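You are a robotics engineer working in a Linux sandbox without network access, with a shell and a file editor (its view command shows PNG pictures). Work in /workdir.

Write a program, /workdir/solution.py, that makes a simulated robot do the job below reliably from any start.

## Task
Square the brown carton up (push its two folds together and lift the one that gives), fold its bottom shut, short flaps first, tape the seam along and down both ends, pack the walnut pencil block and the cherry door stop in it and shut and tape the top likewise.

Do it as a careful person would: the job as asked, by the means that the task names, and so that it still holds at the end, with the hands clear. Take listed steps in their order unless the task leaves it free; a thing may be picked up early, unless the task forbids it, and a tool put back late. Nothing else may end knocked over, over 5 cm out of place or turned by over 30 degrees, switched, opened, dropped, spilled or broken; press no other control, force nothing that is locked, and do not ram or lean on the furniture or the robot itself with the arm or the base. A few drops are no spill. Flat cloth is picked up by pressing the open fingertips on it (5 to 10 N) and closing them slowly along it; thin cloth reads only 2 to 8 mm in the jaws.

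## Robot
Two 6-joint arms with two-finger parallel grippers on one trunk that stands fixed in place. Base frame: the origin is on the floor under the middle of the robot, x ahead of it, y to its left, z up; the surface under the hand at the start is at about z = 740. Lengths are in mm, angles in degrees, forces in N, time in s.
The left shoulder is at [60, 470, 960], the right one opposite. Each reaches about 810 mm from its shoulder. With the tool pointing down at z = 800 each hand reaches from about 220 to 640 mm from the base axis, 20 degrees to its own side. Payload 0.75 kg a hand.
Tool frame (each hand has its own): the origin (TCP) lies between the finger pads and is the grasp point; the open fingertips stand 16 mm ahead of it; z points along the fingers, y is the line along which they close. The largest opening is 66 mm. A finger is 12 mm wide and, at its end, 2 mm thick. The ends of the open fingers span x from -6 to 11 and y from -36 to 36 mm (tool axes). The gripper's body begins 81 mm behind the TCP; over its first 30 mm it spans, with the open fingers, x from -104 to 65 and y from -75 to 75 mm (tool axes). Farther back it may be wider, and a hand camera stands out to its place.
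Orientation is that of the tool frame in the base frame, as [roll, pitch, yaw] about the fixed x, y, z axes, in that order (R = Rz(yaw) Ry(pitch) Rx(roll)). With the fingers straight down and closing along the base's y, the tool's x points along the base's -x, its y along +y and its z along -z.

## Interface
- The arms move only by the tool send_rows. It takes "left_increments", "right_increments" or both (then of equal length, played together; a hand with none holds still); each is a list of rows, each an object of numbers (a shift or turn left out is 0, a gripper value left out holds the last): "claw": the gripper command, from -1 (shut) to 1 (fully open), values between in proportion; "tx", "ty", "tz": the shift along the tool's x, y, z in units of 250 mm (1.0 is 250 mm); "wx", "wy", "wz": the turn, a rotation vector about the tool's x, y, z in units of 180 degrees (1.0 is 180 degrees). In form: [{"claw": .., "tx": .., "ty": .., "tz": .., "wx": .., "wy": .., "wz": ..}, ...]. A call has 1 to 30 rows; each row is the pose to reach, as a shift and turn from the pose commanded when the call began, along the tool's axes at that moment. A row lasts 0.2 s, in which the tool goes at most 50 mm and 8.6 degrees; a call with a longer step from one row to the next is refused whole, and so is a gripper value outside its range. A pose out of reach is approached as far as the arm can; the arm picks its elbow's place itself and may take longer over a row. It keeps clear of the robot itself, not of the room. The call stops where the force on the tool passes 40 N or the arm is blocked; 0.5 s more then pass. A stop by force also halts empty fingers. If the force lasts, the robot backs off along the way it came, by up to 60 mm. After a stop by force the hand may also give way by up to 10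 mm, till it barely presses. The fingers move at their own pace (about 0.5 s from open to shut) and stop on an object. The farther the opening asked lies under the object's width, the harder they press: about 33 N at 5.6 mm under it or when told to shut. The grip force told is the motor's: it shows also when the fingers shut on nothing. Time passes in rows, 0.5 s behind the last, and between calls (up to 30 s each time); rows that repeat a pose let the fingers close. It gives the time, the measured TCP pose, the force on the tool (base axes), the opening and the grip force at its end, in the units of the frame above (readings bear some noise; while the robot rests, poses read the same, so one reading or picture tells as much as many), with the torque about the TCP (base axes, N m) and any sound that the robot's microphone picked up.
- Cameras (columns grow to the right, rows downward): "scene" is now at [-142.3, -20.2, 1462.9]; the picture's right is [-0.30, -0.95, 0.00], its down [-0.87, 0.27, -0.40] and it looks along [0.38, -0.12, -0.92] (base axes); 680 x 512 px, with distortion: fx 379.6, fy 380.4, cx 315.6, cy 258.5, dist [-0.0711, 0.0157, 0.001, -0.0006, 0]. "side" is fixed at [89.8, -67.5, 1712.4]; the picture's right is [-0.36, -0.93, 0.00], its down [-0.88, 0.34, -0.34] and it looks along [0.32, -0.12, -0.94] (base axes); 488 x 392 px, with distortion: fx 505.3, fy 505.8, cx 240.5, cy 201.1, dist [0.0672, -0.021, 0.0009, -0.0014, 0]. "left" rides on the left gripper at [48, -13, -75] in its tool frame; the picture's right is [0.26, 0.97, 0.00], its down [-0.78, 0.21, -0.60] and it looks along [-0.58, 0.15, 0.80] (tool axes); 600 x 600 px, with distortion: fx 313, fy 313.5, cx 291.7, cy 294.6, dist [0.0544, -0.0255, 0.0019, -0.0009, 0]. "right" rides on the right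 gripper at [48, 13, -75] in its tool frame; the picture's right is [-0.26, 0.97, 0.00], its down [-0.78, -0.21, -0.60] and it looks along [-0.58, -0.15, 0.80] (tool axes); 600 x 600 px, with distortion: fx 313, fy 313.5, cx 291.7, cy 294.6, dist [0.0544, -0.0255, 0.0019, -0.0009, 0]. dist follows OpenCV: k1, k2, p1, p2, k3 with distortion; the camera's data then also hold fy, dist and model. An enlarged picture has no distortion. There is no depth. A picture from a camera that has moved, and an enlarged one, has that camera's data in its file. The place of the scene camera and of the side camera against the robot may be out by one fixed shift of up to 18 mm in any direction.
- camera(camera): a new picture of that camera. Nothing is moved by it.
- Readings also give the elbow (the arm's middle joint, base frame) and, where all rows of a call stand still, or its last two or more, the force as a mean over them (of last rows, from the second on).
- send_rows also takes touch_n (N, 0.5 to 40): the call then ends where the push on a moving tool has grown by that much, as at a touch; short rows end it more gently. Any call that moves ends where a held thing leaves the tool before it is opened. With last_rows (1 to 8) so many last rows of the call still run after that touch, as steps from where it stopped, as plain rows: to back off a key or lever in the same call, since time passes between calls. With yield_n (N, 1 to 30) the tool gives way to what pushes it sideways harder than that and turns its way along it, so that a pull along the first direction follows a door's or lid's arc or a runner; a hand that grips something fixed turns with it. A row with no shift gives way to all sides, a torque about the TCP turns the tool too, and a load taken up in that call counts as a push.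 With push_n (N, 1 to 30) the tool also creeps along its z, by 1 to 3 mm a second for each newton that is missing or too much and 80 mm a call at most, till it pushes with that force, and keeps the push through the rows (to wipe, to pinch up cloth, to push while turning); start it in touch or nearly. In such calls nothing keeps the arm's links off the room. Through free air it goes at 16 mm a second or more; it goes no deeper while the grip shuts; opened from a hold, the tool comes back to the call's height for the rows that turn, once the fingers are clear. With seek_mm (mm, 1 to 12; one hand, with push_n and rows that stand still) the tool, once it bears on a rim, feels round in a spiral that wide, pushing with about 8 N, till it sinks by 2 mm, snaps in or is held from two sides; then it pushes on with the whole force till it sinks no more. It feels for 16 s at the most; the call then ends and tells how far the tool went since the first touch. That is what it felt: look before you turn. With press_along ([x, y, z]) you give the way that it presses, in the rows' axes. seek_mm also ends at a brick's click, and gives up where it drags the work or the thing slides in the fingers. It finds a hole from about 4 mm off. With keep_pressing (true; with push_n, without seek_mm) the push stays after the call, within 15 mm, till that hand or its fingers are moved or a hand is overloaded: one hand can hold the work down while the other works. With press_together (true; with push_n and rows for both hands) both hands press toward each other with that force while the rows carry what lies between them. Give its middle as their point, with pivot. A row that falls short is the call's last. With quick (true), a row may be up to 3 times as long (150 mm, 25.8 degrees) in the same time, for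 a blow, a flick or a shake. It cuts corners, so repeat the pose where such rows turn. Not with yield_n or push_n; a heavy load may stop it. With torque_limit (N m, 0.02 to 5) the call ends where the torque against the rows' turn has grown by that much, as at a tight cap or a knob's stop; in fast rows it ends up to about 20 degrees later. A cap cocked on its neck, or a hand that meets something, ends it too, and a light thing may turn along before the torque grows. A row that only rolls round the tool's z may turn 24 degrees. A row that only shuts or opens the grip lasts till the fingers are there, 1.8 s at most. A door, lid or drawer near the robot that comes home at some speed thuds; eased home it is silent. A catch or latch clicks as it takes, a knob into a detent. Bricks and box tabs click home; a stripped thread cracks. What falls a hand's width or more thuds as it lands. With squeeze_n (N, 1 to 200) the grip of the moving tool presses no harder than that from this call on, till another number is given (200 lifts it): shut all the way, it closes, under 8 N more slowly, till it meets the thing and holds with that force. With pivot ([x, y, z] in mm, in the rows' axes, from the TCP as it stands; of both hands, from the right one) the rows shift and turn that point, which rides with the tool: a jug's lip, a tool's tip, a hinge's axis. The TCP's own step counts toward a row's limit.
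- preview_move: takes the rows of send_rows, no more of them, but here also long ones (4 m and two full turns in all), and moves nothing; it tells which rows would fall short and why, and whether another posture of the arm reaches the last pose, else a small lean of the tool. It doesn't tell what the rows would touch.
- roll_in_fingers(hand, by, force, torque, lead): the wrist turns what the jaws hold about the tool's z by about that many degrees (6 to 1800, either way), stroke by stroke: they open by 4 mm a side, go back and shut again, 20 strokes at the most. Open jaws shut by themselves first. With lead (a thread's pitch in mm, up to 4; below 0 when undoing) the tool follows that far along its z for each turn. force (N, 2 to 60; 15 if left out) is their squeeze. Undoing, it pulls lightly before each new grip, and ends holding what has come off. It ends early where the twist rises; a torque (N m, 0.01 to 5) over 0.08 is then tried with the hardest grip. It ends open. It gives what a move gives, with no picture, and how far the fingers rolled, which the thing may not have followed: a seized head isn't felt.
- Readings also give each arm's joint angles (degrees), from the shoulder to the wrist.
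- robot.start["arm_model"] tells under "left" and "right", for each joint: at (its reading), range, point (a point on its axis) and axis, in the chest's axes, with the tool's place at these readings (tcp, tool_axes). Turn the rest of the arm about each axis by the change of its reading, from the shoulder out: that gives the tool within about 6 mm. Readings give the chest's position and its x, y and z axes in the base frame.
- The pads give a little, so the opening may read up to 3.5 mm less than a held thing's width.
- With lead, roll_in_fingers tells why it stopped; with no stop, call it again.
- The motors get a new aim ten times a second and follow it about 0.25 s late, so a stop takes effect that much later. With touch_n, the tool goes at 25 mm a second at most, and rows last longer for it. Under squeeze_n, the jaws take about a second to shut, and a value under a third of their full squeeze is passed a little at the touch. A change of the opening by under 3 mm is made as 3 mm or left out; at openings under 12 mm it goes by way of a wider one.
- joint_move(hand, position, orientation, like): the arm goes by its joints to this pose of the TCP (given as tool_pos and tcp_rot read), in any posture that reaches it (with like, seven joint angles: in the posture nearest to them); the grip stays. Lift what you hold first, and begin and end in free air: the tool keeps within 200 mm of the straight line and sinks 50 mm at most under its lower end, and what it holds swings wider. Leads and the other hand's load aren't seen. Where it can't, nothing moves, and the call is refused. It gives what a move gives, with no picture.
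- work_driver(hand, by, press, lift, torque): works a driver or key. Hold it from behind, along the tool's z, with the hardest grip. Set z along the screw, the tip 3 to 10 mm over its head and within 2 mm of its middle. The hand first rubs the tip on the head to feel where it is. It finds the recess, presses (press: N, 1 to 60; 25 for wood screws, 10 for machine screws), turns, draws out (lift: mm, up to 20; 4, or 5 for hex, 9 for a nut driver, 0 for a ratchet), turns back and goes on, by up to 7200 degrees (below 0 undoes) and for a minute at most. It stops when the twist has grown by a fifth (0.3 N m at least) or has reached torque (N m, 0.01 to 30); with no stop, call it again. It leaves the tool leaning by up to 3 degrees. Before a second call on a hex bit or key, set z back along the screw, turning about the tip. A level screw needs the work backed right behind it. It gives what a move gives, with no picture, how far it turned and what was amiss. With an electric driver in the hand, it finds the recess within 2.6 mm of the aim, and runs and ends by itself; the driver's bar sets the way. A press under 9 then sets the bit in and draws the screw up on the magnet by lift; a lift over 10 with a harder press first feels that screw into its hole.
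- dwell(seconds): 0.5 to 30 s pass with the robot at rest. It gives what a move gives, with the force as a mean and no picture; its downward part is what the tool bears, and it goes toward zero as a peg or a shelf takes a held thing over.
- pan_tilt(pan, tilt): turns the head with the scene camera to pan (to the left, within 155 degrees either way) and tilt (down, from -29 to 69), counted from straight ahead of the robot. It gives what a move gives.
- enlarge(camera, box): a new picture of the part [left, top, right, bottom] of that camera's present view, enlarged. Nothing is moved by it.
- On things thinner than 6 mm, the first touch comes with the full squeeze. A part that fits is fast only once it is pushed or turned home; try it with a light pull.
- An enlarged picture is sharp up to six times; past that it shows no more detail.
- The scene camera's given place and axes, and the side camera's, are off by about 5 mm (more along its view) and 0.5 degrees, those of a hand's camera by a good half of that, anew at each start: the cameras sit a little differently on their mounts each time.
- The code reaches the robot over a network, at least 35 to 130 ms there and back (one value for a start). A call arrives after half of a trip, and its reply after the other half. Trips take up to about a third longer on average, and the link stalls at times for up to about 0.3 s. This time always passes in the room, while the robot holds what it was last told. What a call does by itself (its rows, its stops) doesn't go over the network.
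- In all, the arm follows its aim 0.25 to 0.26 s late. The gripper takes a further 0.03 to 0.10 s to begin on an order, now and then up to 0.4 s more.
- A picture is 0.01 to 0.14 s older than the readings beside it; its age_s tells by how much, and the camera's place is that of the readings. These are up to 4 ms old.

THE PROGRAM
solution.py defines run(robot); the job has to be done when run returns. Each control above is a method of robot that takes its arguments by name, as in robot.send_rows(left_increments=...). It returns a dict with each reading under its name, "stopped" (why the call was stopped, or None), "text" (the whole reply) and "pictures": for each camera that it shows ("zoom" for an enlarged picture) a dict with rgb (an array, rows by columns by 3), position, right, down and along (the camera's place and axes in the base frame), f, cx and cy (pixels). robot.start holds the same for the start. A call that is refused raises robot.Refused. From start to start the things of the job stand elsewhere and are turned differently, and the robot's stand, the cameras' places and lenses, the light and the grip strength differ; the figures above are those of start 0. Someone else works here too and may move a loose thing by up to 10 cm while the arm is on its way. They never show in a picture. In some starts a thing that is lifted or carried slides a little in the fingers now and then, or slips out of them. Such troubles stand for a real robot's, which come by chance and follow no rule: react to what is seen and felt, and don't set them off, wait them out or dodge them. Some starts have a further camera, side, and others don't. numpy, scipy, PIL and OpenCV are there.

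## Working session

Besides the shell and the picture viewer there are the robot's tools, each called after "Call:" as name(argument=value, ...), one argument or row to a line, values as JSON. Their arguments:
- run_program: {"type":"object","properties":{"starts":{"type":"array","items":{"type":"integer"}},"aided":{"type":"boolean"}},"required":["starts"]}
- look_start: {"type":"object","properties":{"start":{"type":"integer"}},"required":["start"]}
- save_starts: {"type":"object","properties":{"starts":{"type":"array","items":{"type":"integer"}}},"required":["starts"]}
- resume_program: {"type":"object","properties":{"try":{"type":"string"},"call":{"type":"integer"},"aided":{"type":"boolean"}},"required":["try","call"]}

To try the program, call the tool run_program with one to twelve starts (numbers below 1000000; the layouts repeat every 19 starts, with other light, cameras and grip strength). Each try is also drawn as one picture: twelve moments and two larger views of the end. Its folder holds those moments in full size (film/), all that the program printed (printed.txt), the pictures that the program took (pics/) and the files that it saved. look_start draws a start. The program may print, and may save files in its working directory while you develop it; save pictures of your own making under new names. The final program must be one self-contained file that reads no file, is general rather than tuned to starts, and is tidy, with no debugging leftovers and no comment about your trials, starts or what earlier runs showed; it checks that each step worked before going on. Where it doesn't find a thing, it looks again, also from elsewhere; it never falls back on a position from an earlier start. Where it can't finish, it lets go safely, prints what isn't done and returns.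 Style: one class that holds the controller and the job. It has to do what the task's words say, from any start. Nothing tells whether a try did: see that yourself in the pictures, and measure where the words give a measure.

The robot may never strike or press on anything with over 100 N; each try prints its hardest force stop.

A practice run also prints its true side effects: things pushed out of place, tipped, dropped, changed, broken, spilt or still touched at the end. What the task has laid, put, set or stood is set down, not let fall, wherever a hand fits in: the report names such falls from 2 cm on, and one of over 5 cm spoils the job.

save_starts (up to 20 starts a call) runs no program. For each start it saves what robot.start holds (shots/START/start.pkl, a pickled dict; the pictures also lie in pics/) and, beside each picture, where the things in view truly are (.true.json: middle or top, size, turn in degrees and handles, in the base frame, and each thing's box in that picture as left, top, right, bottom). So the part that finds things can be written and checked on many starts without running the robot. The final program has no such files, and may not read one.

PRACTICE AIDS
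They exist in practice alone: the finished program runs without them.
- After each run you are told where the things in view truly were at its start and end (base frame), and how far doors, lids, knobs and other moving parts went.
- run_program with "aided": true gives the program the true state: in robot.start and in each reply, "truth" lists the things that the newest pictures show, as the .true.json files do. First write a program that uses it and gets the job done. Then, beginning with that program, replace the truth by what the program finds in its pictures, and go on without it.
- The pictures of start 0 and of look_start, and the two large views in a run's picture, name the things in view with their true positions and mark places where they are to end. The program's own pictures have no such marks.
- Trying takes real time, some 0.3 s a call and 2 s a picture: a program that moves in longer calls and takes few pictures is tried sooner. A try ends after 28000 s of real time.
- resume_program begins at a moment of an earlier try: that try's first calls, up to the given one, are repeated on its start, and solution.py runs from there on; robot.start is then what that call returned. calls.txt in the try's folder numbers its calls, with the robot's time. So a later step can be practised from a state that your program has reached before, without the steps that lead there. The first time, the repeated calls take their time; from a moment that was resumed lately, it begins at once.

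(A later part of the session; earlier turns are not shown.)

Call:
run_program(
  starts=[130,131,133,134,135,136,137,138,139,141,142,143],
  aided=true,
)

```text
start 130: the program ran to its end; ended at 286 s after 123 calls; force stops 0; side effects: none; picture: runs/097_start130/film.png
truly, at the start (base frame, mm): brown carton middle [521.0, -337.0, 742.0], turned -92.0 degrees; walnut pencil block middle [579.0, 45.0, 759.0], turned 11.0 degrees; brown carton inside top [476.0, -336.0, 818.0], turned -92.0 degrees; cherry door stop middle [408.0, 71.0, 757.0], turned -91.0 degrees; brown carton back bottom flap middle [428.0, -485.0, 751.0], turned to 0.0 degrees (shut 90.0, open 0.0); brown carton front bottom flap middle [432.0, -335.0, 742.0], turned to 0.0 degrees (shut 90.0, open 0.0); brown carton left bottom flap middle [437.0, -305.0, 748.0], turned to 0.0 degrees (shut 90.0, open 0.0); brown carton back wall middle [517.0, -487.0, 751.0], turned to 178.0 degrees (shut 90.0, open 0.0); brown carton left wall middle [521.0, -307.0, 748.0], turned to 2.0 degrees (shut 90.0, open 0.0); brown carton back top flap middle [606.0, -490.0, 751.0], turned to 0.0 degrees (shut 90.0, open 0.0); brown carton left top flap middle [606.0, -310.0, 748.0], turned to 0.0 degrees (shut 90.0, open 0.0); brown carton front top flap middle [610.0, -340.0, 742.0], turned to 0.0 degrees (shut 90.0, open 0.0); red tape gun middle [489.0, -673.0, 769.0], turned -2.0 degrees
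truly, at the end (base frame, mm): brown carton middle [521.0, -337.0, 742.0], turned -92.0 degrees; walnut pencil block middle [579.0, 45.0, 759.0], turned 11.0 degrees; brown carton inside top [476.0, -336.0, 818.0], turned -92.0 degrees; cherry door stop middle [408.0, 71.0, 757.0], turned -91.0 degrees; brown carton right bottom flap middle [431.0, -515.0, 744.0], turned to -0.0 degrees (shut 90.0, open 0.0); brown carton back bottom flap middle [428.0, -485.0, 751.0], turned to 0.0 degrees (shut 90.0, open 0.0); red tape gun middle [489.0, -673.0, 769.0], turned -2.0 degrees; brown carton back wall middle [517.0, -487.0, 751.0], turned to 178.0 degrees (shut 90.0, open 0.0); brown carton front bottom flap middle [432.0, -335.0, 742.0], turned to 0.0 degrees (shut 90.0, open 0.0); brown carton back top flap middle [606.0, -490.0, 751.0], turned to 0.0 degrees (shut 90.0, open 0.0); brown carton left bottom flap middle [437.0, -305.0, 748.0], turned to 0.0 degrees (shut 90.0, open 0.0); brown carton left wall middle [521.0, -307.0, 748.0], turned to 2.0 degrees (shut 90.0, open 0.0)
truly, parts that move: brown carton back bottom flap turns from 90 (shut) to 0 (open) degrees: 0 at the start, 0 to 0 on the way, 0 at the end; brown carton front bottom flap turns from 90 (shut) to 0 (open) degrees: 0 at the start, 0 to 0 on the way, 0 at the end; brown carton left bottom flap turns from 90 (shut) to 0 (open) degrees: 0 at the start, 0 to 0 on the way, 0 at the end; brown carton back wall turns from 90 (shut) to 0 (open) degrees: 178 at the start, 178 to 178 on the way, 178 at the end; brown carton left wall turns from 90 (shut) to 0 (open) degrees: 2 at the start, 2 to 2 on the way, 2 at the end; brown carton back top flap turns from 90 (shut) to 0 (open) degrees: 0 at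 the start, 0 to 0 on the way, 0 at the end; brown carton left top flap turns from 90 (shut) to 0 (open) degrees: 0 at the start, 0 to 0 on the way, 0 at the end; brown carton front top flap turns from 90 (shut) to 0 (open) degrees: 0 at the start, 0 to 0 on the way, 0 at the end
3,1]
!! 103 1_0 too few good views of the carton calibrate:2082 calibrate:1099 [2,0,0,0,0,?,0,?,?]
== 1_0 calibrate call 105 t 242 cpu 20
  106 see carton 0.73 at [524,-435,747] yaw -91 bends [2,-1,0,1,2,0,0,1,0] true [2,0,0,0,0,?,0,?,?] err [5,-23,0] [5,-23,1]
  108 see carton 0.73 at [524,-435,747] yaw -91 bends [2,-1,0,1,2,0,0,1,0] true [2,0,0,0,0,?,0,?,?] err [5,-23,0] [5,-23,1]
  120 see carton 0.73 at [524,-435,747] yaw -91 bends [2,-1,0,1,2,0,0,1,0] true [2,0,0,0,0,0,0,0,?] err [5,-23,0] [5,-23,1]
!! 121 1_0 too few good views of the carton calibrate:2082 calibrate:1099 [2,0,0,0,0,?,0,?,?]



....................................................................................................................................................................................................................................................................................................................................................................................................................................................................................................................................................................................................................................................................................................................................................................................................................................................................................................................................................................................................................................................................................................................................................................................................................................................................................................................................................
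!! 31 1_0 too few good views of the carton calibrate:2082 calibrate:1099 [2,0,0,0,0,?,0,?,?]
!! 49 1_0 too few good views of the carton calibrate:2082 calibrate:1099 [2,0,0,0,0,?,0,?,?]
!! 67 1_0 too few good views of the carton calibrate:2082 calibrate:1099 [2,0,0,0,0,?,0,?,?]
!! 85 1_0 too few good views of the carton calibrate:2082 calibrate:1099 [2,0,0,0,0,?,0,?,?]
!! 103 1_0 too few good views of the carton calibrate:2082 calibrate:1099 [2,0,0,0,0,?,0,?,?]
!! 121 1_0 too few good views of the carton calibrate:2082 calibrate:1099 [2,0,0,0,0,?,0,?,?]
== end at (1, 0) call 123 t 286

start 131: the program ran to its end; ended at 1076 s after 521 calls; force stops 0; side effects: none; picture: runs/097_start131/film.png
truly, at the start (base frame, mm): brown carton middle [473.0, -161.0, 742.0], turned -96.0 degrees; walnut pencil block middle [560.0, 239.0, 759.0], turned 33.0 degrees; brown carton inside top [429.0, -156.0, 818.0], turned -96.0 degrees; cherry door stop middle [387.0, 183.0, 757.0], turned -175.0 degrees; brown carton left bottom flap middle [392.0, -122.0, 748.0], turned to 0.0 degrees (shut 90.0, open 0.0); brown carton front bottom flap middle [385.0, -152.0, 742.0], turned to 0.0 degrees (shut 90.0, open 0.0); brown carton back bottom flap middle [369.0, -301.0, 751.0], turned to 0.0 degrees (shut 90.0, open 0.0); brown carton left wall middle [477.0, -131.0, 748.0], turned to 2.0 degrees (shut 90.0, open 0.0); brown carton back wall middle [458.0, -310.0, 751.0], turned to 178.0 degrees (shut 90.0, open 0.0); brown carton left top flap middle [561.0, -140.0, 748.0], turned to 0.0 degrees (shut 90.0, open 0.0); brown carton front top flap middle [562.0, -171.0, 742.0], turned to 0.0 degrees (shut 90.0, open 0.0); brown carton back top flap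 middle [546.0, -320.0, 751.0], turned to 0.0 degrees (shut 90.0, open 0.0)
truly, at the end (base frame, mm): brown carton middle [321.0, -128.0, 866.0], turned -92.0 degrees; walnut pencil block middle [560.0, 239.0, 759.0], turned 33.0 degrees; brown carton inside top [398.0, -131.0, 911.0], turned -92.0 degrees; cherry door stop middle [387.0, 183.0, 757.0], turned -175.0 degrees; red tape gun middle [386.0, -364.0, 827.0], turned -105.0 degrees; brown carton left wall middle [402.0, -25.0, 866.0], turned to 88.9 degrees (shut 90.0, open 0.0); brown carton right wall middle [393.0, -239.0, 866.0], turned to 88.9 degrees (shut 90.0, open 0.0); brown carton left bottom flap middle [400.0, -64.0, 913.0], turned to 90.0 degrees (shut 90.0, open 0.0); brown carton right bottom flap middle [395.0, -201.0, 913.0], turned to 90.0 degrees (shut 90.0, open 0.0); blue buffing cloth middle [651.0, 405.0, 758.0], its own corners [[542.0, 376.0, 741.0], [650.0, 402.0, 741.0], [771.0, 472.0, 741.0], [674.0, 341.0, 741.0]], 26% lying open; brown carton left top flap middle [402.0, -26.0, 782.0], turned to 0.1 degrees (shut 90.0, open 0.0); brown carton right top flap middle [393.0, -239.0, 782.0], turned to -0.1 degrees (shut 90.0, open 0.0)
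truly, parts that move: brown carton left bottom flap turns from 90 (shut) to 0 (open) degrees: 0 at the start, 0 to 137.5 on the way, 90 at the end; brown carton front bottom flap turns from 90 (shut) to 0 (open) degrees: 0 at the start, -2.8 to 90.4 on the way, 90.3 at the end; brown carton back bottom flap turns from 90 (shut) to 0 (open) degrees: 0 at the start, -13.6 to 90.4 on the way, 90.3 at the end; brown carton left wall turns from 90 (shut) to 0 (open) degrees: 2 at the start, 2 to 134.6 on the way, 88.9 at the end; brown carton back wall turns from 90 (shut) to 0 (open) degrees: 178 at the start, 45.4 to 178 on the way, 91.1 at the end; brown carton left top flap turns from 90 (shut) to 0 (open) degrees: 0 at the start, 0 to 0.1 on the way, 0.1 at the end; brown carton front top flap turns from 90 (shut) to 0 (open) degrees: 0 at the start, -1.5 to 2.7 on the way, 0.7 at the end; brown carton back top flap turns from 90 (shut) to 0 (open) degrees: 0 at the start, -0.2 to 6.1 on the way, 1.8 at the end
367,765] yaw 18 err [238,-3,-62] -56 tilt 179/90
  509 search tape gun 0.42 at [624,-368,766] yaw 18 err [238,-4,-61] -56 tilt 179/90
  510 see tape gun 0.29 FAIL at [627,-375,766] yaw 16 err [241,-11,-61] -58 tilt 179/90
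  512 see tape gun 0.30 FAIL at [628,-376,766] yaw 15 err [242,-12,-61] -59 tilt 179/90
  513 search tape gun 0.41 at [627,-368,766] yaw 18 err [241,-4,-61] -56 tilt 179/90
  514 see tape gun 0.28 FAIL at [624,-365,765] yaw 19 err [238,-1,-62] -55 tilt 179/90
!! 516 7_3 the tape gun is not to be seen take_gun:1660 find:1046 [89,90,90,90,90,1,2,0,0]



....................................................................................................................................................................................................................................................................................................................................................................................................................................................................................................................................................................................................................................................................................................................................................................................................................................................................................................................................................................................................................................................................................................................................................................................................................................................................................................................................................
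!! 314 7_3 the tape gun has slipped out of the hand take_gun:1672 move:2101 move:779 [89,86,87,90,90,1,5,0,0]
!! 374 7_4 the tape gun has slipped out of the hand tape_half:1781 tear_off:1749 move:2101 [89,90,90,90,90,1,2,0,0]
!! 410 7_3 the tape gun is not to be seen take_gun:1660 find:1046 [89,90,90,90,90,1,2,0,0]
!! 445 7_3 the tape gun is not to be seen take_gun:1660 find:1046 [89,90,90,90,90,1,2,0,0]
!! 481 7_3 the tape gun is not to be seen take_gun:1660 find:1046 [89,90,90,90,90,1,2,0,0]
!! 516 7_3 the tape gun is not to be seen take_gun:1660 find:1046 [89,90,90,90,90,1,2,0,0]
== end at (7, 0) call 521 t 1076

start 133: the program ran to its end; ended at 2678 s after 1286 calls; force stops 0; side effects: none; picture: runs/097_start133/film.png
truly, at the start (base frame, mm): brown carton middle [345.0, -280.0, 742.0], turned -90.0 degrees; walnut pencil block middle [436.0, 89.0, 759.0], turned 95.0 degrees; brown carton inside top [300.0, -280.0, 818.0], turned -90.0 degrees; cherry door stop middle [293.0, 77.0, 757.0], turned -125.0 degrees; brown carton left wall middle [345.0, -250.0, 748.0], turned to 2.0 degrees (shut 90.0, open 0.0); brown carton back wall middle [345.0, -430.0, 751.0], turned to 178.0 degrees (shut 90.0, open 0.0); brown carton left top flap middle [430.0, -250.0, 748.0], turned to 0.0 degrees (shut 90.0, open 0.0); brown carton front top flap middle [434.0, -280.0, 742.0], turned to 0.0 degrees (shut 90.0, open 0.0); brown carton left bottom flap middle [260.0, -250.0, 748.0], turned to 0.0 degrees (shut 90.0, open 0.0); brown carton front bottom flap middle [256.0, -280.0, 742.0], turned to 0.0 degrees (shut 90.0, open 0.0); brown carton back top flap middle [434.0, -430.0, 751.0], turned to 0.0 degrees (shut 90.0, open 0.0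); brown carton back bottom flap middle [256.0, -430.0, 751.0], turned to 0.0 degrees (shut 90.0, open 0.0); carton leaflet middle [645.0, -280.0, 873.0], turned -90.0 degrees; red tape gun middle [365.0, -630.0, 769.0], turned 0.0 degrees; blue buffing cloth middle [551.0, 255.0, 758.0], its own corners [[442.0, 226.0, 741.0], [550.0, 252.0, 741.0], [671.0, 322.0, 741.0], [574.0, 191.0, 741.0]], 26% lying open
truly, at the end (base frame, mm): brown carton middle [304.0, -151.0, 792.0], turned 90.0 degrees; walnut pencil block middle [394.0, -168.0, 765.0], turned 176.0 degrees; brown carton inside top [381.0, -152.0, 748.0], turned 90.0 degrees; cherry door stop middle [388.0, -126.0, 763.0], turned -180.0 degrees; red tape gun middle [368.0, -636.0, 769.0], turned 0.0 degrees; blue buffing cloth middle [551.0, 255.0, 758.0], its own corners [[442.0, 226.0, 741.0], [550.0, 252.0, 741.0], [671.0, 322.0, 741.0], [574.0, 191.0, 741.0]], 26% lying open; brown carton left wall middle [381.0, -257.0, 792.0], turned to 88.7 degrees (shut 90.0, open 0.0); brown carton left top flap middle [380.0, -219.0, 839.0], turned to 90.0 degrees (shut 90.0, open 0.0); brown carton right wall middle [381.0, -43.0, 792.0], turned to 88.7 degrees (shut 90.0, open 0.0)
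truly, parts that move: brown carton left wall turns from 90 (shut) to 0 (open) degrees: 2 at the start, 2 to 135 on the way, 88.7 at the end; brown carton back wall turns from 90 (shut) to 0 (open) degrees: 178 at the start, 45 to 178 on the way, 91.3 at the end; brown carton left top flap turns from 90 (shut) to 0 (open) degrees: 0 at the start, 0 to 136.7 on the way, 90 at the end; brown carton front top flap turns from 90 (shut) to 0 (open) degrees: 0 at the start, -1.7 to 90.3 on the way, 90.3 at the end; brown carton left bottom flap turns from 90 (shut) to 0 (open) degrees: 0 at the start, 0 to 137.2 on the way, 89.7 at the end; brown carton front bottom flap turns from 90 (shut) to 0 (open) degrees: 0 at the start, -1.5 to 90.3 on the way, 90 at the end; brown carton back top flap turns from 90 (shut) to 0 (open) degrees: 0 at the start, -13.5 to 90.3 on the way, 90.3 at the end; brown carton back bottom flap turns from 90 (shut) to 0 (open) degrees: 0 at the start, -14.1 to 90.3 on the way, 90 at the end
  1277 see tape gun 0.68 at [371,-638,768] yaw 0 err [3,-2,-1] 0 tilt 0/0
  1278 see carton 0.70 at [381,-150,793] yaw 89 bends [89,90,90,91,90,90,90,90,90] true [89,?,?,?,?,?,?,90,?] err [0,1,0] [1,0,1]
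  1280 tape right False [-2,1,-1,1,-1,1,-1,1]
  1282 tape right False [-1,0,0,1,-5,0,-1,0]
!! 1283 15_1 the tape does not go down the end mend_tail:1738 [89,90,90,90,?,90,90,90,90]



....................................................................................................................................................................................................................................................................................................................................................................................................................................................................................................................................................................................................................................................................................................................................................................................................................................................................................................................................................................................................................................................................................................................................................................................................................................................................................................................................................
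!! 474 10_0 the tape gun has slipped out of the hand return_gun:1698 put_away:1956 put_gun_back:1689 [89,?,?,90,90,?,?,0,?]
!! 550 12_0 the door stop is no longer where it was pack:1926 hand_over:1838 pick:1596 [89,90,90,90,90,1,-1,?,0]
!! 889 15_1 the tape does not go down the end mend_tail:1738 [89,90,90,90,90,90,90,90,90]
!! 968 15_1 the tape does not go down the end mend_tail:1738 [89,90,90,90,?,90,90,90,90]
!! 1046 15_1 the tape does not go down the end mend_tail:1738 [89,90,90,90,?,90,90,90,90]
!! 1128 15_1 the tape does not go down the end mend_tail:1738 [89,90,90,90,?,90,90,90,90]
!! 1204 15_1 the tape does not go down the end mend_tail:1738 [89,90,90,90,?,90,90,90,90]
!! 1283 15_1 the tape does not go down the end mend_tail:1738 [89,90,90,90,?,90,90,90,90]
== end at (15, 0) call 1286 t 2678

start 134: the program ran to its end; ended at 791 s after 300 calls; force stops 0; side effects: none; picture: runs/097_start134/film.png
truly, at the start (base frame, mm): brown carton middle [377.0, -370.0, 742.0], turned -54.0 degrees; walnut pencil block middle [551.0, 74.0, 759.0], turned 132.0 degrees; brown carton inside top [341.0, -397.0, 819.0], turned -54.0 degrees; cherry door stop middle [350.0, 52.0, 757.0], turned 126.0 degrees; brown carton left bottom flap middle [291.0, -396.0, 749.0], turned to 0.0 degrees (shut 90.0, open 0.0); brown carton front bottom flap middle [305.0, -422.0, 742.0], turned to 0.0 degrees (shut 90.0, open 0.0); brown carton left wall middle [360.0, -346.0, 749.0], turned to 2.0 degrees (shut 90.0, open 0.0); brown carton back bottom flap middle [393.0, -544.0, 751.0], turned to 0.2 degrees (shut 90.0, open 0.0); brown carton back wall middle [465.0, -492.0, 751.0], turned to 178.0 degrees (shut 90.0, open 0.0); brown carton left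 top flap middle [428.0, -296.0, 749.0], turned to 0.0 degrees (shut 90.0, open 0.0); brown carton front top flap middle [449.0, -318.0, 742.0], turned to 0.0 degrees (shut 90.0, open 0.0); brown carton back top flap middle [537.0, -440.0, 751.0], turned to 0.0 degrees (shut 90.0, open 0.0); brown carton right top flap middle [551.0, -467.0, 744.0], turned to -0.0 degrees (shut 90.0, open 0.0); red tape gun middle [491.0, -648.0, 769.0], turned -12.0 degrees; blue buffing cloth middle [651.0, 255.0, 758.0], its own corners [[542.0, 226.0, 741.0], [650.0, 252.0, 741.0], [771.0, 322.0, 741.0], [674.0, 191.0, 741.0]], 26% lying open
truly, at the end (base frame, mm): brown carton middle [405.0, -107.0, 759.0], turned -97.0 degrees; walnut pencil block middle [551.0, 74.0, 759.0], turned 132.0 degrees; brown carton inside top [359.0, -114.0, 835.0], turned -97.0 degrees; cherry door stop middle [350.0, 53.0, 757.0], turned 126.0 degrees; red tape gun middle [491.0, -646.0, 769.0], turned -14.0 degrees; brown carton right wall middle [383.0, -280.0, 770.0], turned to 31.4 degrees (shut 90.0, open 0.0); brown carton back wall middle [387.0, -246.0, 819.0], turned to 148.6 degrees (shut 90.0, open 0.0); brown carton right bottom flap middle [298.0, -269.0, 769.0], turned to -0.0 degrees (shut 90.0, open 0.0); brown carton back bottom flap middle [299.0, -235.0, 818.0], turned to 0.4 degrees (shut 90.0, open 0.0); brown carton right top flap middle [467.0, -290.0, 770.0], turned to 0.4 degrees (shut 90.0, open 0.0); brown carton back top flap middle [475.0, -257.0, 819.0], turned to 0.0 degrees (shut 90.0, open 0.0); blue buffing cloth middle [651.0, 255.0, 758.0], its own corners [[542.0, 226.0, 741.0], [650.0, 252.0, 741.0], [771.0, 322.0, 741.0], [674.0, 191.0, 741.0]], 26%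 lying open; brown carton left bottom flap middle [325.0, -63.0, 808.0], turned to 1.3 degrees (shut 90.0, open 0.0)
truly, parts that move: brown carton left bottom flap turns from 90 (shut) to 0 (open) degrees: 0 at the start, 0 to 14.2 on the way, 1.3 at the end; brown carton front bottom flap turns from 90 (shut) to 0 (open) degrees: 0 at the start, 0 to 0.4 on the way, 0.4 at the end; brown carton left wall turns from 90 (shut) to 0 (open) degrees: 2 at the start, 2 to 84.2 on the way, 31.4 at the end; brown carton back bottom flap turns from 90 (shut) to 0 (open) degrees: 0.2 at the start, 0.2 to 0.5 on the way, 0.4 at the end; brown carton back wall turns from 90 (shut) to 0 (open) degrees: 178 at the start, 95.8 to 178 on the way, 148.6 at the end; brown carton left top flap turns from 90 (shut) to 0 (open) degrees: 0 at the start, 0 to 0.1 on the way, 0.1 at the end; brown carton front top flap turns from 90 (shut) to 0 (open) degrees: 0 at the start, 0 to 1.2 on the way, 1.2 at the end; brown carton back top flap turns from 90 (shut) to 0 (open) degrees: 0 at the start, 0 to 0 on the way, 0 at the end
nds [11,2,2,1,-1,1,-1,-3,0] true [?,?,0,1,0,?,0,?,0] err [33,-9,-39] [33,-6,-9]
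  288 see carton 0.34 FAIL at [427,-185,758] yaw -96 bends [11,2,2,1,-1,1,-1,-3,0] true [?,?,0,1,0,?,0,?,0] err [31,-12,-46] [31,-9,-14]
  291 see carton 0.34 FAIL at [427,-185,758] yaw -96 bends [11,2,2,1,-1,1,-1,-3,0] true [?,?,0,?,0,?,0,?,0] err [31,-12,-46] [31,-9,-14]
  292 search carton 0.67 at [428,-181,765] yaw -96 bends [13,2,2,1,-1,1,-1,-3,0] true [?,?,?,?,?,?,?,?,?] err 
  293 see carton 0.35 FAIL at [426,-184,758] yaw -96 bends [11,2,2,1,-1,1,-1,-3,0] true [?,?,?,?,?,?,?,?,?] err 
!! 296 4_0 the carton is not to be seen pop_open:1206 find:1046 [?,?,?,?,?,?,?,?,?]



....................................................................................................................................................................................................................................................................................................................................................................................................................................................................................................................................................................................................................................................................................................................................................................................................................................................................................................................................................................................................................................................................................................................................................................................................................................................................................................................................................
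!! 196 4_1 the carton is not to be seen square:1296 find:1046 [?,?,?,?,?,?,?,?,?]
!! 216 4_0 the carton is not to be seen pop_open:1206 find:1046 [?,?,?,?,?,?,?,?,?]
!! 236 4_0 the carton is not to be seen pop_open:1206 find:1046 [?,?,?,?,?,?,?,?,?]
!! 256 4_0 the carton is not to be seen pop_open:1206 find:1046 [?,?,?,?,?,?,?,?,?]
!! 276 4_0 the carton is not to be seen pop_open:1206 find:1046 [?,?,?,?,?,?,?,?,?]
!! 296 4_0 the carton is not to be seen pop_open:1206 find:1046 [?,?,?,?,?,?,?,?,?]
== end at (4, 0) call 300 t 790

start 135: the program ran to its end; ended at 1561 s after 664 calls; force stops 0; side effects: cherry door stop was let fall 2 cm into its place; picture: runs/097_start135/film.png
truly, at the start (base frame, mm): brown carton middle [369.0, -103.0, 742.0], turned -67.0 degrees; walnut pencil block middle [475.0, 256.0, 759.0], turned 136.0 degrees; brown carton inside top [328.0, -121.0, 818.0], turned -67.0 degrees; cherry door stop middle [298.0, 239.0, 757.0], turned 174.0 degrees; brown carton left wall middle [357.0, -75.0, 748.0], turned to 2.0 degrees (shut 90.0, open 0.0); brown carton left bottom flap middle [279.0, -109.0, 748.0], turned to 0.0 degrees (shut 90.0, open 0.0); brown carton front bottom flap middle [287.0, -138.0, 742.0], turned to 0.0 degrees (shut 90.0, open 0.0); brown carton left top flap middle [435.0, -41.0, 748.0], turned to 0.0 degrees (shut 90.0, open 0.0); brown carton front top flap middle [450.0, -67.0, 742.0], turned to 0.0 degrees (shut 90.0, open 0.0); brown carton back wall middle [428.0, -240.0, 751.0], turned to 178.0 degrees (shut 90.0, open 0.0); brown carton back bottom flap middle [347.0, -276.0, 751.0], turned to 0.0 degrees (shut 90.0, open 0.0); brown carton right bottom flap middle [363.0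, -302.0, 744.0], turned to -0.0 degrees (shut 90.0, open 0.0); brown carton back top flap middle [510.0, -205.0, 751.0], turned to 0.0 degrees (shut 90.0, open 0.0); brown carton right top flap middle [518.0, -234.0, 744.0], turned to -0.0 degrees (shut 90.0, open 0.0); red tape gun middle [395.0, -408.0, 769.0], turned -20.0 degrees; carton leaflet middle [709.0, -60.0, 873.0], turned -81.0 degrees
truly, at the end (base frame, mm): brown carton middle [315.0, -137.0, 792.0], turned 90.0 degrees; walnut pencil block middle [266.0, 45.0, 759.0], turned 176.0 degrees; brown carton inside top [391.0, -137.0, 748.0], turned 90.0 degrees; cherry door stop middle [391.0, -108.0, 764.0], turned -180.0 degrees; red tape gun middle [401.0, -391.0, 769.0], turned -15.0 degrees; brown carton left top flap middle [391.0, -242.0, 877.0], turned to 0.0 degrees (shut 90.0, open 0.0); brown carton right top flap middle [392.0, -28.0, 877.0], turned to -0.8 degrees (shut 90.0, open 0.0); blue buffing cloth middle [601.0, 455.0, 758.0], its own corners [[492.0, 426.0, 741.0], [600.0, 452.0, 741.0], [721.0, 522.0, 741.0], [624.0, 391.0, 741.0]], 26% lying open; brown carton left wall middle [391.0, -242.0, 792.0], turned to 88.2 degrees (shut 90.0, open 0.0); brown carton right wall middle [392.0, -28.0, 792.0], turned to 88.2 degrees (shut 90.0, open 0.0)
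truly, parts that move: brown carton left wall turns from 90 (shut) to 0 (open) degrees: 2 at the start, 2 to 135 on the way, 88.2 at the end; brown carton left bottom flap turns from 90 (shut) to 0 (open) degrees: 0 at the start, -1 to 137.7 on the way, 90 at the end; brown carton front bottom flap turns from 90 (shut) to 0 (open) degrees: 0 at the start, -1.8 to 90.3 on the way, 90.3 at the end; brown carton left top flap turns from 90 (shut) to 0 (open) degrees: 0 at the start, 0 to 0 on the way, 0 at the end; brown carton front top flap turns from 90 (shut) to 0 (open) degrees: 0 at the start, 0 to 3.2 on the way, 0.9 at the end; brown carton back wall turns from 90 (shut) to 0 (open) degrees: 178 at the start, 45 to 178 on the way, 91.8 at the end; brown carton back bottom flap turns from 90 (shut) to 0 (open) degrees: 0 at the start, -13.9 to 90.4 on the way, 90.3 at the end; brown carton right bottom flap turns from 90 (shut) to 0 (open) degrees: -0 at the start, -0 to 137 on the way, 90 at the end
9 bends [88,90,90,91,90,-1,-1,-1,-1] true [88,90,90,90,90,1,-1,0,-1] err [2,-4,2] [4,-5,1]
  651 see pencil block 0.94 at [269,40,759] yaw 175 err [3,-5,0] 0 tilt 0/0
  657 see pencil block 0.33 FAIL at [269,40,759] yaw 175 err [3,-5,0] 0 tilt 0/0
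  658 see pencil block 0.15 FAIL at [269,42,759] yaw 176 err [3,-3,0] 0 tilt 0/0
!! 659 12_0 the pencil block is no longer where it was pack:1929 pick:1596 still_there:1059 [88,90,90,90,90,1,-1,0,-1]



....................................................................................................................................................................................................................................................................................................................................................................................................................................................................................................................................................................................................................................................................................................................................................................................................................................................................................................................................................................................................................................................................................................................................................................................................................................................................................................................................................
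!! 583 12_0 the pencil block is no longer where it was pack:1929 pick:1596 still_there:1059 [88,90,90,90,90,1,-1,0,-1]
!! 598 12_0 the pencil block is no longer where it was pack:1929 pick:1596 still_there:1059 [88,90,90,90,90,1,-1,0,-1]
!! 613 12_0 the pencil block is no longer where it was pack:1929 pick:1596 still_there:1059 [88,90,90,90,90,1,-1,0,-1]
!! 628 12_0 the pencil block is no longer where it was pack:1929 pick:1596 still_there:1059 [88,90,90,90,90,1,-1,0,-1]
!! 644 12_0 the pencil block is no longer where it was pack:1929 pick:1596 still_there:1059 [88,90,90,90,90,1,-1,0,-1]
!! 659 12_0 the pencil block is no longer where it was pack:1929 pick:1596 still_there:1059 [88,90,90,90,90,1,-1,0,-1]
== end at (12, 0) call 664 t 1561

start 136: the program ran to its end; ended at 1893 s after 874 calls; force stops 0; side effects: none; picture: runs/097_start136/film.png
truly, at the start (base frame, mm): brown carton middle [434.0, -149.0, 742.0], turned -112.0 degrees; walnut pencil block middle [444.0, 143.0, 759.0], turned -122.0 degrees; brown carton inside top [393.0, -133.0, 818.0], turned -112.0 degrees; cherry door stop middle [318.0, 141.0, 757.0], turned -94.0 degrees; brown carton back bottom flap middle [296.0, -256.0, 751.0], turned to 0.0 degrees (shut 90.0, open 0.0); brown carton front bottom flap middle [352.0, -117.0, 742.0], turned to 0.0 degrees (shut 90.0, open 0.0); brown carton left bottom flap middle [366.0, -90.0, 748.0], turned to 0.0 degrees (shut 90.0, open 0.0); brown carton right bottom flap middle [289.0, -285.0, 744.0], turned to -0.0 degrees (shut 90.0, open 0.0); brown carton back wall middle [379.0, -289.0, 751.0], turned to 178.0 degrees (shut 90.0, open 0.0); brown carton left wall middle [445.0, -121.0, 748.0], turned to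 2.0 degrees (shut 90.0, open 0.0); brown carton back top flap middle [461.0, -321.0, 751.0], turned to 0.0 degrees (shut 90.0, open 0.0); brown carton left top flap middle [524.0, -153.0, 748.0], turned to 0.0 degrees (shut 90.0, open 0.0); brown carton front top flap middle [517.0, -182.0, 742.0], turned to 0.0 degrees (shut 90.0, open 0.0)
truly, at the end (base frame, mm): brown carton middle [311.0, -141.0, 792.0], turned 90.0 degrees; walnut pencil block middle [444.0, 143.0, 759.0], turned -122.0 degrees; brown carton inside top [388.0, -142.0, 748.0], turned 90.0 degrees; cherry door stop middle [358.0, 14.0, 757.0], turned 7.0 degrees; red tape gun middle [436.0, -575.0, 769.0], turned 27.0 degrees; brown carton left top flap middle [388.0, -247.0, 877.0], turned to -0.0 degrees (shut 90.0, open 0.0); blue buffing cloth middle [601.0, 355.0, 758.0], its own corners [[492.0, 326.0, 741.0], [600.0, 352.0, 741.0], [721.0, 422.0, 741.0], [624.0, 291.0, 741.0]], 26% lying open; brown carton left wall middle [388.0, -247.0, 792.0], turned to 88.6 degrees (shut 90.0, open 0.0); brown carton right top flap middle [389.0, -33.0, 877.0], turned to 0.0 degrees (shut 90.0, open 0.0); brown carton right wall middle [389.0, -33.0, 792.0], turned to 88.6 degrees (shut 90.0, open 0.0)
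truly, parts that move: brown carton back bottom flap turns from 90 (shut) to 0 (open) degrees: 0 at the start, -14.1 to 90.4 on the way, 90.3 at the end; brown carton front bottom flap turns from 90 (shut) to 0 (open) degrees: 0 at the start, -2.4 to 90.3 on the way, 90.3 at the end; brown carton left bottom flap turns from 90 (shut) to 0 (open) degrees: 0 at the start, 0 to 137.5 on the way, 90 at the end; brown carton right bottom flap turns from 90 (shut) to 0 (open) degrees: -0 at the start, -0 to 136.9 on the way, 90 at the end; brown carton back wall turns from 90 (shut) to 0 (open) degrees: 178 at the start, 45.4 to 178 on the way, 91.4 at the end; brown carton left wall turns from 90 (shut) to 0 (open) degrees: 2 at the start, 2 to 134.6 on the way, 88.6 at the end; brown carton back top flap turns from 90 (shut) to 0 (open) degrees: 0 at the start, -14 to 7.6 on the way, 0.4 at the end; brown carton left top flap turns from 90 (shut) to 0 (open) degrees: 0 at the start, 0 to 0 on the way, -0 at the end
3,757] yaw 6 err [-53,89,0] 0 tilt 0/0
  840 search door stop 0.77 at [361,9,758] yaw 7 err [3,-5,1] 0 tilt 0/0
  841 see door stop 0.91 at [360,8,757] yaw 6 err [2,-6,0] 0 tilt 0/0
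  847 see door stop 0.90 at [361,8,757] yaw 6 err [3,-6,0] 0 tilt 0/0
  856 see door stop 0.00 FAIL at [305,103,757] yaw 6 err [-53,89,0] 0 tilt 0/0
  857 search door stop 0.79 at [361,9,758] yaw 7 err [3,-5,1] 0 tilt 0/0
  858 see door stop 0.91 at [360,8,757] yaw 6 err [2,-6,0] 0 tilt 0/0
  863 see door stop 0.90 at [361,8,757] yaw 6 err [3,-6,0] 0 tilt 0/0
!! 872 12_0 the door stop does not come within reach pack:1928 [89,?,?,?,?,?,?,0,0]



....................................................................................................................................................................................................................................................................................................................................................................................................................................................................................................................................................................................................................................................................................................................................................................................................................................................................................................................................................................................................................................................................................................................................................................................................................................................................................................................................................
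!! 527 12_0 the door stop is no longer where it was pack:1929 pick:1596 still_there:1059 [89,90,90,90,90,1,0,0,0]
!! 599 12_0 the door stop does not come within reach pack:1928 [89,?,?,?,?,?,?,0,0]
!! 665 12_0 the door stop does not come within reach pack:1928 [89,?,?,?,?,?,?,0,0]
!! 734 12_0 the door stop does not come within reach pack:1928 [89,?,?,?,?,?,?,0,0]
!! 803 12_0 the door stop does not come within reach pack:1928 [89,?,?,?,?,?,?,0,0]
!! 872 12_0 the door stop does not come within reach pack:1928 [89,?,?,?,?,?,?,0,0]
== end at (12, 0) call 874 t 1893

start 137: the program ran to its end; ended at 2393 s after 1051 calls; force stops 0; side effects: none; picture: runs/097_start137/film.png
truly, at the start (base frame, mm): brown carton middle [391.0, -243.0, 742.0], turned -88.0 degrees; walnut pencil block middle [467.0, 45.0, 759.0], turned -92.0 degrees; brown carton inside top [346.0, -245.0, 818.0], turned -88.0 degrees; cherry door stop middle [304.0, 158.0, 757.0], turned -165.0 degrees; brown carton back wall middle [396.0, -393.0, 751.0], turned to 178.0 degrees (shut 90.0, open 0.0); brown carton back top flap middle [485.0, -390.0, 751.0], turned to 0.0 degrees (shut 90.0, open 0.0); brown carton back bottom flap middle [308.0, -396.0, 751.0], turned to 0.0 degrees (shut 90.0, open 0.0); brown carton right bottom flap middle [313.0, -426.0, 744.0], turned to -0.0 degrees (shut 90.0, open 0.0); brown carton front top flap middle [480.0, -240.0, 742.0], turned to 0.0 degrees (shut 90.0, open 0.0); brown carton left wall middle [390.0, -213.0, 748.0], turned to 2.0 degrees (shut 90.0, open 0.0); red tape gun middle [415.0, -580.0, 769.0], turned 0.0 degrees; brown carton left top flap middle [475.0, -210.0, 748.0], turned to 0.0 degrees (shut 90.0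, open 0.0); brown carton front bottom flap middle [302.0, -247.0, 742.0], turned to 0.0 degrees (shut 90.0, open 0.0); brown carton left bottom flap middle [305.0, -216.0, 748.0], turned to 0.0 degrees (shut 90.0, open 0.0); carton leaflet middle [695.0, -230.0, 873.0], turned -90.0 degrees
truly, at the end (base frame, mm): brown carton middle [457.0, -146.0, 792.0], turned -94.0 degrees; walnut pencil block middle [369.0, -125.0, 765.0], turned -8.0 degrees; brown carton inside top [381.0, -141.0, 748.0], turned -94.0 degrees; cherry door stop middle [370.0, -168.0, 763.0], turned -5.0 degrees; red tape gun middle [417.0, -575.0, 769.0], turned 6.0 degrees; blue buffing cloth middle [601.0, 305.0, 758.0], its own corners [[492.0, 276.0, 741.0], [600.0, 302.0, 741.0], [721.0, 372.0, 741.0], [624.0, 241.0, 741.0]], 26% lying open; brown carton right wall middle [373.0, -249.0, 792.0], turned to 88.9 degrees (shut 90.0, open 0.0); brown carton right top flap middle [375.0, -211.0, 839.0], turned to 90.0 degrees (shut 90.0, open 0.0); brown carton left wall middle [388.0, -36.0, 792.0], turned to 88.9 degrees (shut 90.0, open 0.0)
truly, parts that move: brown carton back wall turns from 90 (shut) to 0 (open) degrees: 178 at the start, 45.1 to 178 on the way, 91.1 at the end; brown carton back top flap turns from 90 (shut) to 0 (open) degrees: 0 at the start, -13.7 to 90.3 on the way, 90.3 at the end; brown carton back bottom flap turns from 90 (shut) to 0 (open) degrees: 0 at the start, -14.2 to 90.3 on the way, 90 at the end; brown carton right bottom flap turns from 90 (shut) to 0 (open) degrees: -0 at the start, -0 to 137.3 on the way, 89.7 at the end; brown carton front top flap turns from 90 (shut) to 0 (open) degrees: 0 at the start, -0.2 to 90.3 on the way, 90.3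 at the end; brown carton left wall turns from 90 (shut) to 0 (open) degrees: 2 at the start, 2 to 134.9 on the way, 88.9 at the end; brown carton left top flap turns from 90 (shut) to 0 (open) degrees: 0 at the start, 0 to 132.1 on the way, 90 at the end; brown carton front bottom flap turns from 90 (shut) to 0 (open) degrees: 0 at the start, -2.3 to 90.3 on the way, 90 at the end
031 see carton 0.61 at [381,-144,793] yaw -93 bends [89,90,90,91,90,90,90,90,90] true [89,90,90,?,90,90,90,90,90] err [0,-1,1] [1,-1,1]
  1032 tape scene True [36,52,37,52,0,1,-1,0]
== 17_0 return_gun call 1032 t 2353 cpu 189
  1034 held 0.70 at [370,-385,970] yaw 85 err [4,-2,0] 2 tilt 89/88 in tool [-3,8,103] [6,-90,-3] pivot 89 across -4 dip 71 roller [371,-388,820]
  1043 see tape gun 0.64 at [420,-579,768] yaw 6 err [3,-4,-1] 0 tilt 0/0
== 17_1 mend_tail call 1043 t 2380 cpu 192
  1044 see carton 0.60 at [381,-143,793] yaw -94 bends [89,90,90,91,90,90,90,90,90] true [89,?,?,?,?,?,?,?,90] err [1,-1,1] [1,-1,2]
  1046 tape right True [59,62,59,61,-2,1,-1,1]
== 18_0 check_seam call 1047 t 2392 cpu 192
  1048 see carton 0.60 at [381,-143,793] yaw -94 bends [89,90,90,91,90,90,90,90,90] true [89,90,90,90,90,90,90,90,90] err [1,-1,1] [1,-1,2]
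  1049 tape scene True [53,59,54,58,0,1,-1,0]
  1050 see carton 0.60 at [381,-143,793] yaw -93 bends [89,90,90,91,90,90,90,90,90] true [89,?,?,?,?,?,?,?,90] err [0,-1,1] [1,-1,1]
  1051 tape scene True [37,51,37,51,0,1,0,0]



....................................................................................................................................................................................................................................................................................................................................................................................................................................................................................................................................................................................................................................................................................................................................................................................................................................................................................................................................................................................................................................................................................................................................................................................................................................................................................................................................................
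!! 134 2_0 the carton does not slide into place bring_near:1202 [2,0,0,0,0,0,0,0,?]
== end at (99, 0) call 1051 t 2392

start 138: the program ran to its end; ended at 2044 s after 912 calls; force stops 0; side effects: none; picture: runs/097_start138/film.png
truly, at the start (base frame, mm): brown carton middle [347.0, -29.0, 742.0], turned -66.0 degrees; walnut pencil block middle [469.0, 221.0, 759.0], turned -94.0 degrees; brown carton inside top [306.0, -48.0, 818.0], turned -66.0 degrees; cherry door stop middle [339.0, 231.0, 757.0], turned 16.0 degrees; brown carton left bottom flap middle [257.0, -37.0, 748.0], turned to 0.0 degrees (shut 90.0, open 0.0); brown carton front bottom flap middle [266.0, -66.0, 742.0], turned to 0.0 degrees (shut 90.0, open 0.0); brown carton back bottom flap middle [327.0, -203.0, 751.0], turned to 0.0 degrees (shut 90.0, open 0.0); brown carton left wall middle [335.0, -2.0, 748.0], turned to 2.0 degrees (shut 90.0, open 0.0); brown carton back wall middle [408.0, -166.0, 751.0], turned to 178.0 degrees (shut 90.0, open 0.0); brown carton left top flap middle [412.0, 33.0, 748.0], turned to 0.0 degrees (shut 90.0, open 0.0); brown carton front top flap middle [428.0, 7.0, 742.0], turned to 0.0 degrees (shut 90.0, open 0.0); brown carton back top flap middle [489.0, -130.0, 751.0], turned to 0.0 degrees (shut 90.0, open 0.0); blue buffing cloth middle [601.0, 405.0, 758.0], its own corners [[492.0, 376.0, 741.0], [600.0, 402.0, 741.0], [721.0, 472.0, 741.0], [624.0, 341.0, 741.0]], 26% lying open
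truly, at the end (base frame, mm): brown carton middle [462.0, -149.0, 792.0], turned -95.0 degrees; walnut pencil block middle [378.0, -127.0, 765.0], turned -8.0 degrees; brown carton inside top [385.0, -142.0, 748.0], turned -95.0 degrees; cherry door stop middle [375.0, -169.0, 763.0], turned -4.0 degrees; red tape gun middle [432.0, -497.0, 769.0], turned 13.0 degrees; blue buffing cloth middle [601.0, 405.0, 758.0], its own corners [[492.0, 376.0, 741.0], [600.0, 402.0, 741.0], [721.0, 472.0, 741.0], [624.0, 341.0, 741.0]], 26% lying open; brown carton right wall middle [377.0, -251.0, 792.0], turned to 88.1 degrees (shut 90.0, open 0.0); brown carton right top flap middle [379.0, -213.0, 839.0], turned to 90.0 degrees (shut 90.0, open 0.0); brown carton left wall middle [393.0, -38.0, 792.0], turned to 88.1 degrees (shut 90.0, open 0.0)
truly, parts that move: brown carton left bottom flap turns from 90 (shut) to 0 (open) degrees: 0 at the start, 0 to 137.2 on the way, 89.7 at the end; brown carton front bottom flap turns from 90 (shut) to 0 (open) degrees: 0 at the start, -2.2 to 90.3 on the way, 90 at the end; brown carton back bottom flap turns from 90 (shut) to 0 (open) degrees: 0 at the start, -14 to 90.4 on the way, 90 at the end; brown carton left wall turns from 90 (shut) to 0 (open) degrees: 2 at the start, 2 to 135 on the way, 88.1 at the end; brown carton back wall turns from 90 (shut) to 0 (open) degrees: 178 at the start, 45 to 178 on the way, 91.9 at the end; brown carton left top flap turns from 90 (shut) to 0 (open) degrees: 0 at the start, 0 to 131.3 on the way, 90 at the end; brown carton front top flap turns from 90 (shut) to 0 (open) degrees: 0 at the start, -2.8 to 90.3 on the way, 90.3 at the end; brown carton back top flap turns from 90 (shut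) to 0 (open) degrees: 0 at the start, -13.5 to 90.3 on the way, 90.3 at the end
ton 0.64 at [382,-147,792] yaw -94 bends [88,90,90,90,90,90,90,90,90] true [88,90,90,?,90,90,90,90,90] err [-2,-2,0] [-3,-2,0]
  892 tape scene True [30,47,31,48,0,1,-1,0]
== 17_0 return_gun call 892 t 2003 cpu 182
  894 held 0.62 at [370,-388,965] yaw 85 err [0,-1,-3] 0 tilt 89/89 in tool [-3,6,107] [6,-93,-4] pivot 86 across 0 dip 71 roller [371,-392,816]
  904 see tape gun 0.69 at [431,-498,768] yaw 13 err [-1,-1,-1] 0 tilt 0/0
== 17_1 mend_tail call 904 t 2031 cpu 185
  905 see carton 0.64 at [382,-146,792] yaw -94 bends [88,90,90,90,90,90,90,90,90] true [88,?,?,?,?,?,?,?,90] err [-2,-2,0] [-3,-2,0]
  907 tape right True [67,72,67,72,0,1,-1,0]
== 18_0 check_seam call 908 t 2044 cpu 185
  909 see carton 0.64 at [382,-146,792] yaw -94 bends [88,90,90,90,90,90,90,90,90] true [88,90,90,90,90,90,90,90,90] err [-2,-2,0] [-3,-2,0]
  910 tape scene True [52,59,51,58,-1,1,-1,0]
  911 see carton 0.65 at [382,-146,792] yaw -94 bends [88,90,90,90,90,90,90,90,90] true [88,?,?,?,?,?,?,?,90] err [-2,-2,0] [-3,-2,0]
  912 tape scene True [30,47,29,47,0,1,-1,0]



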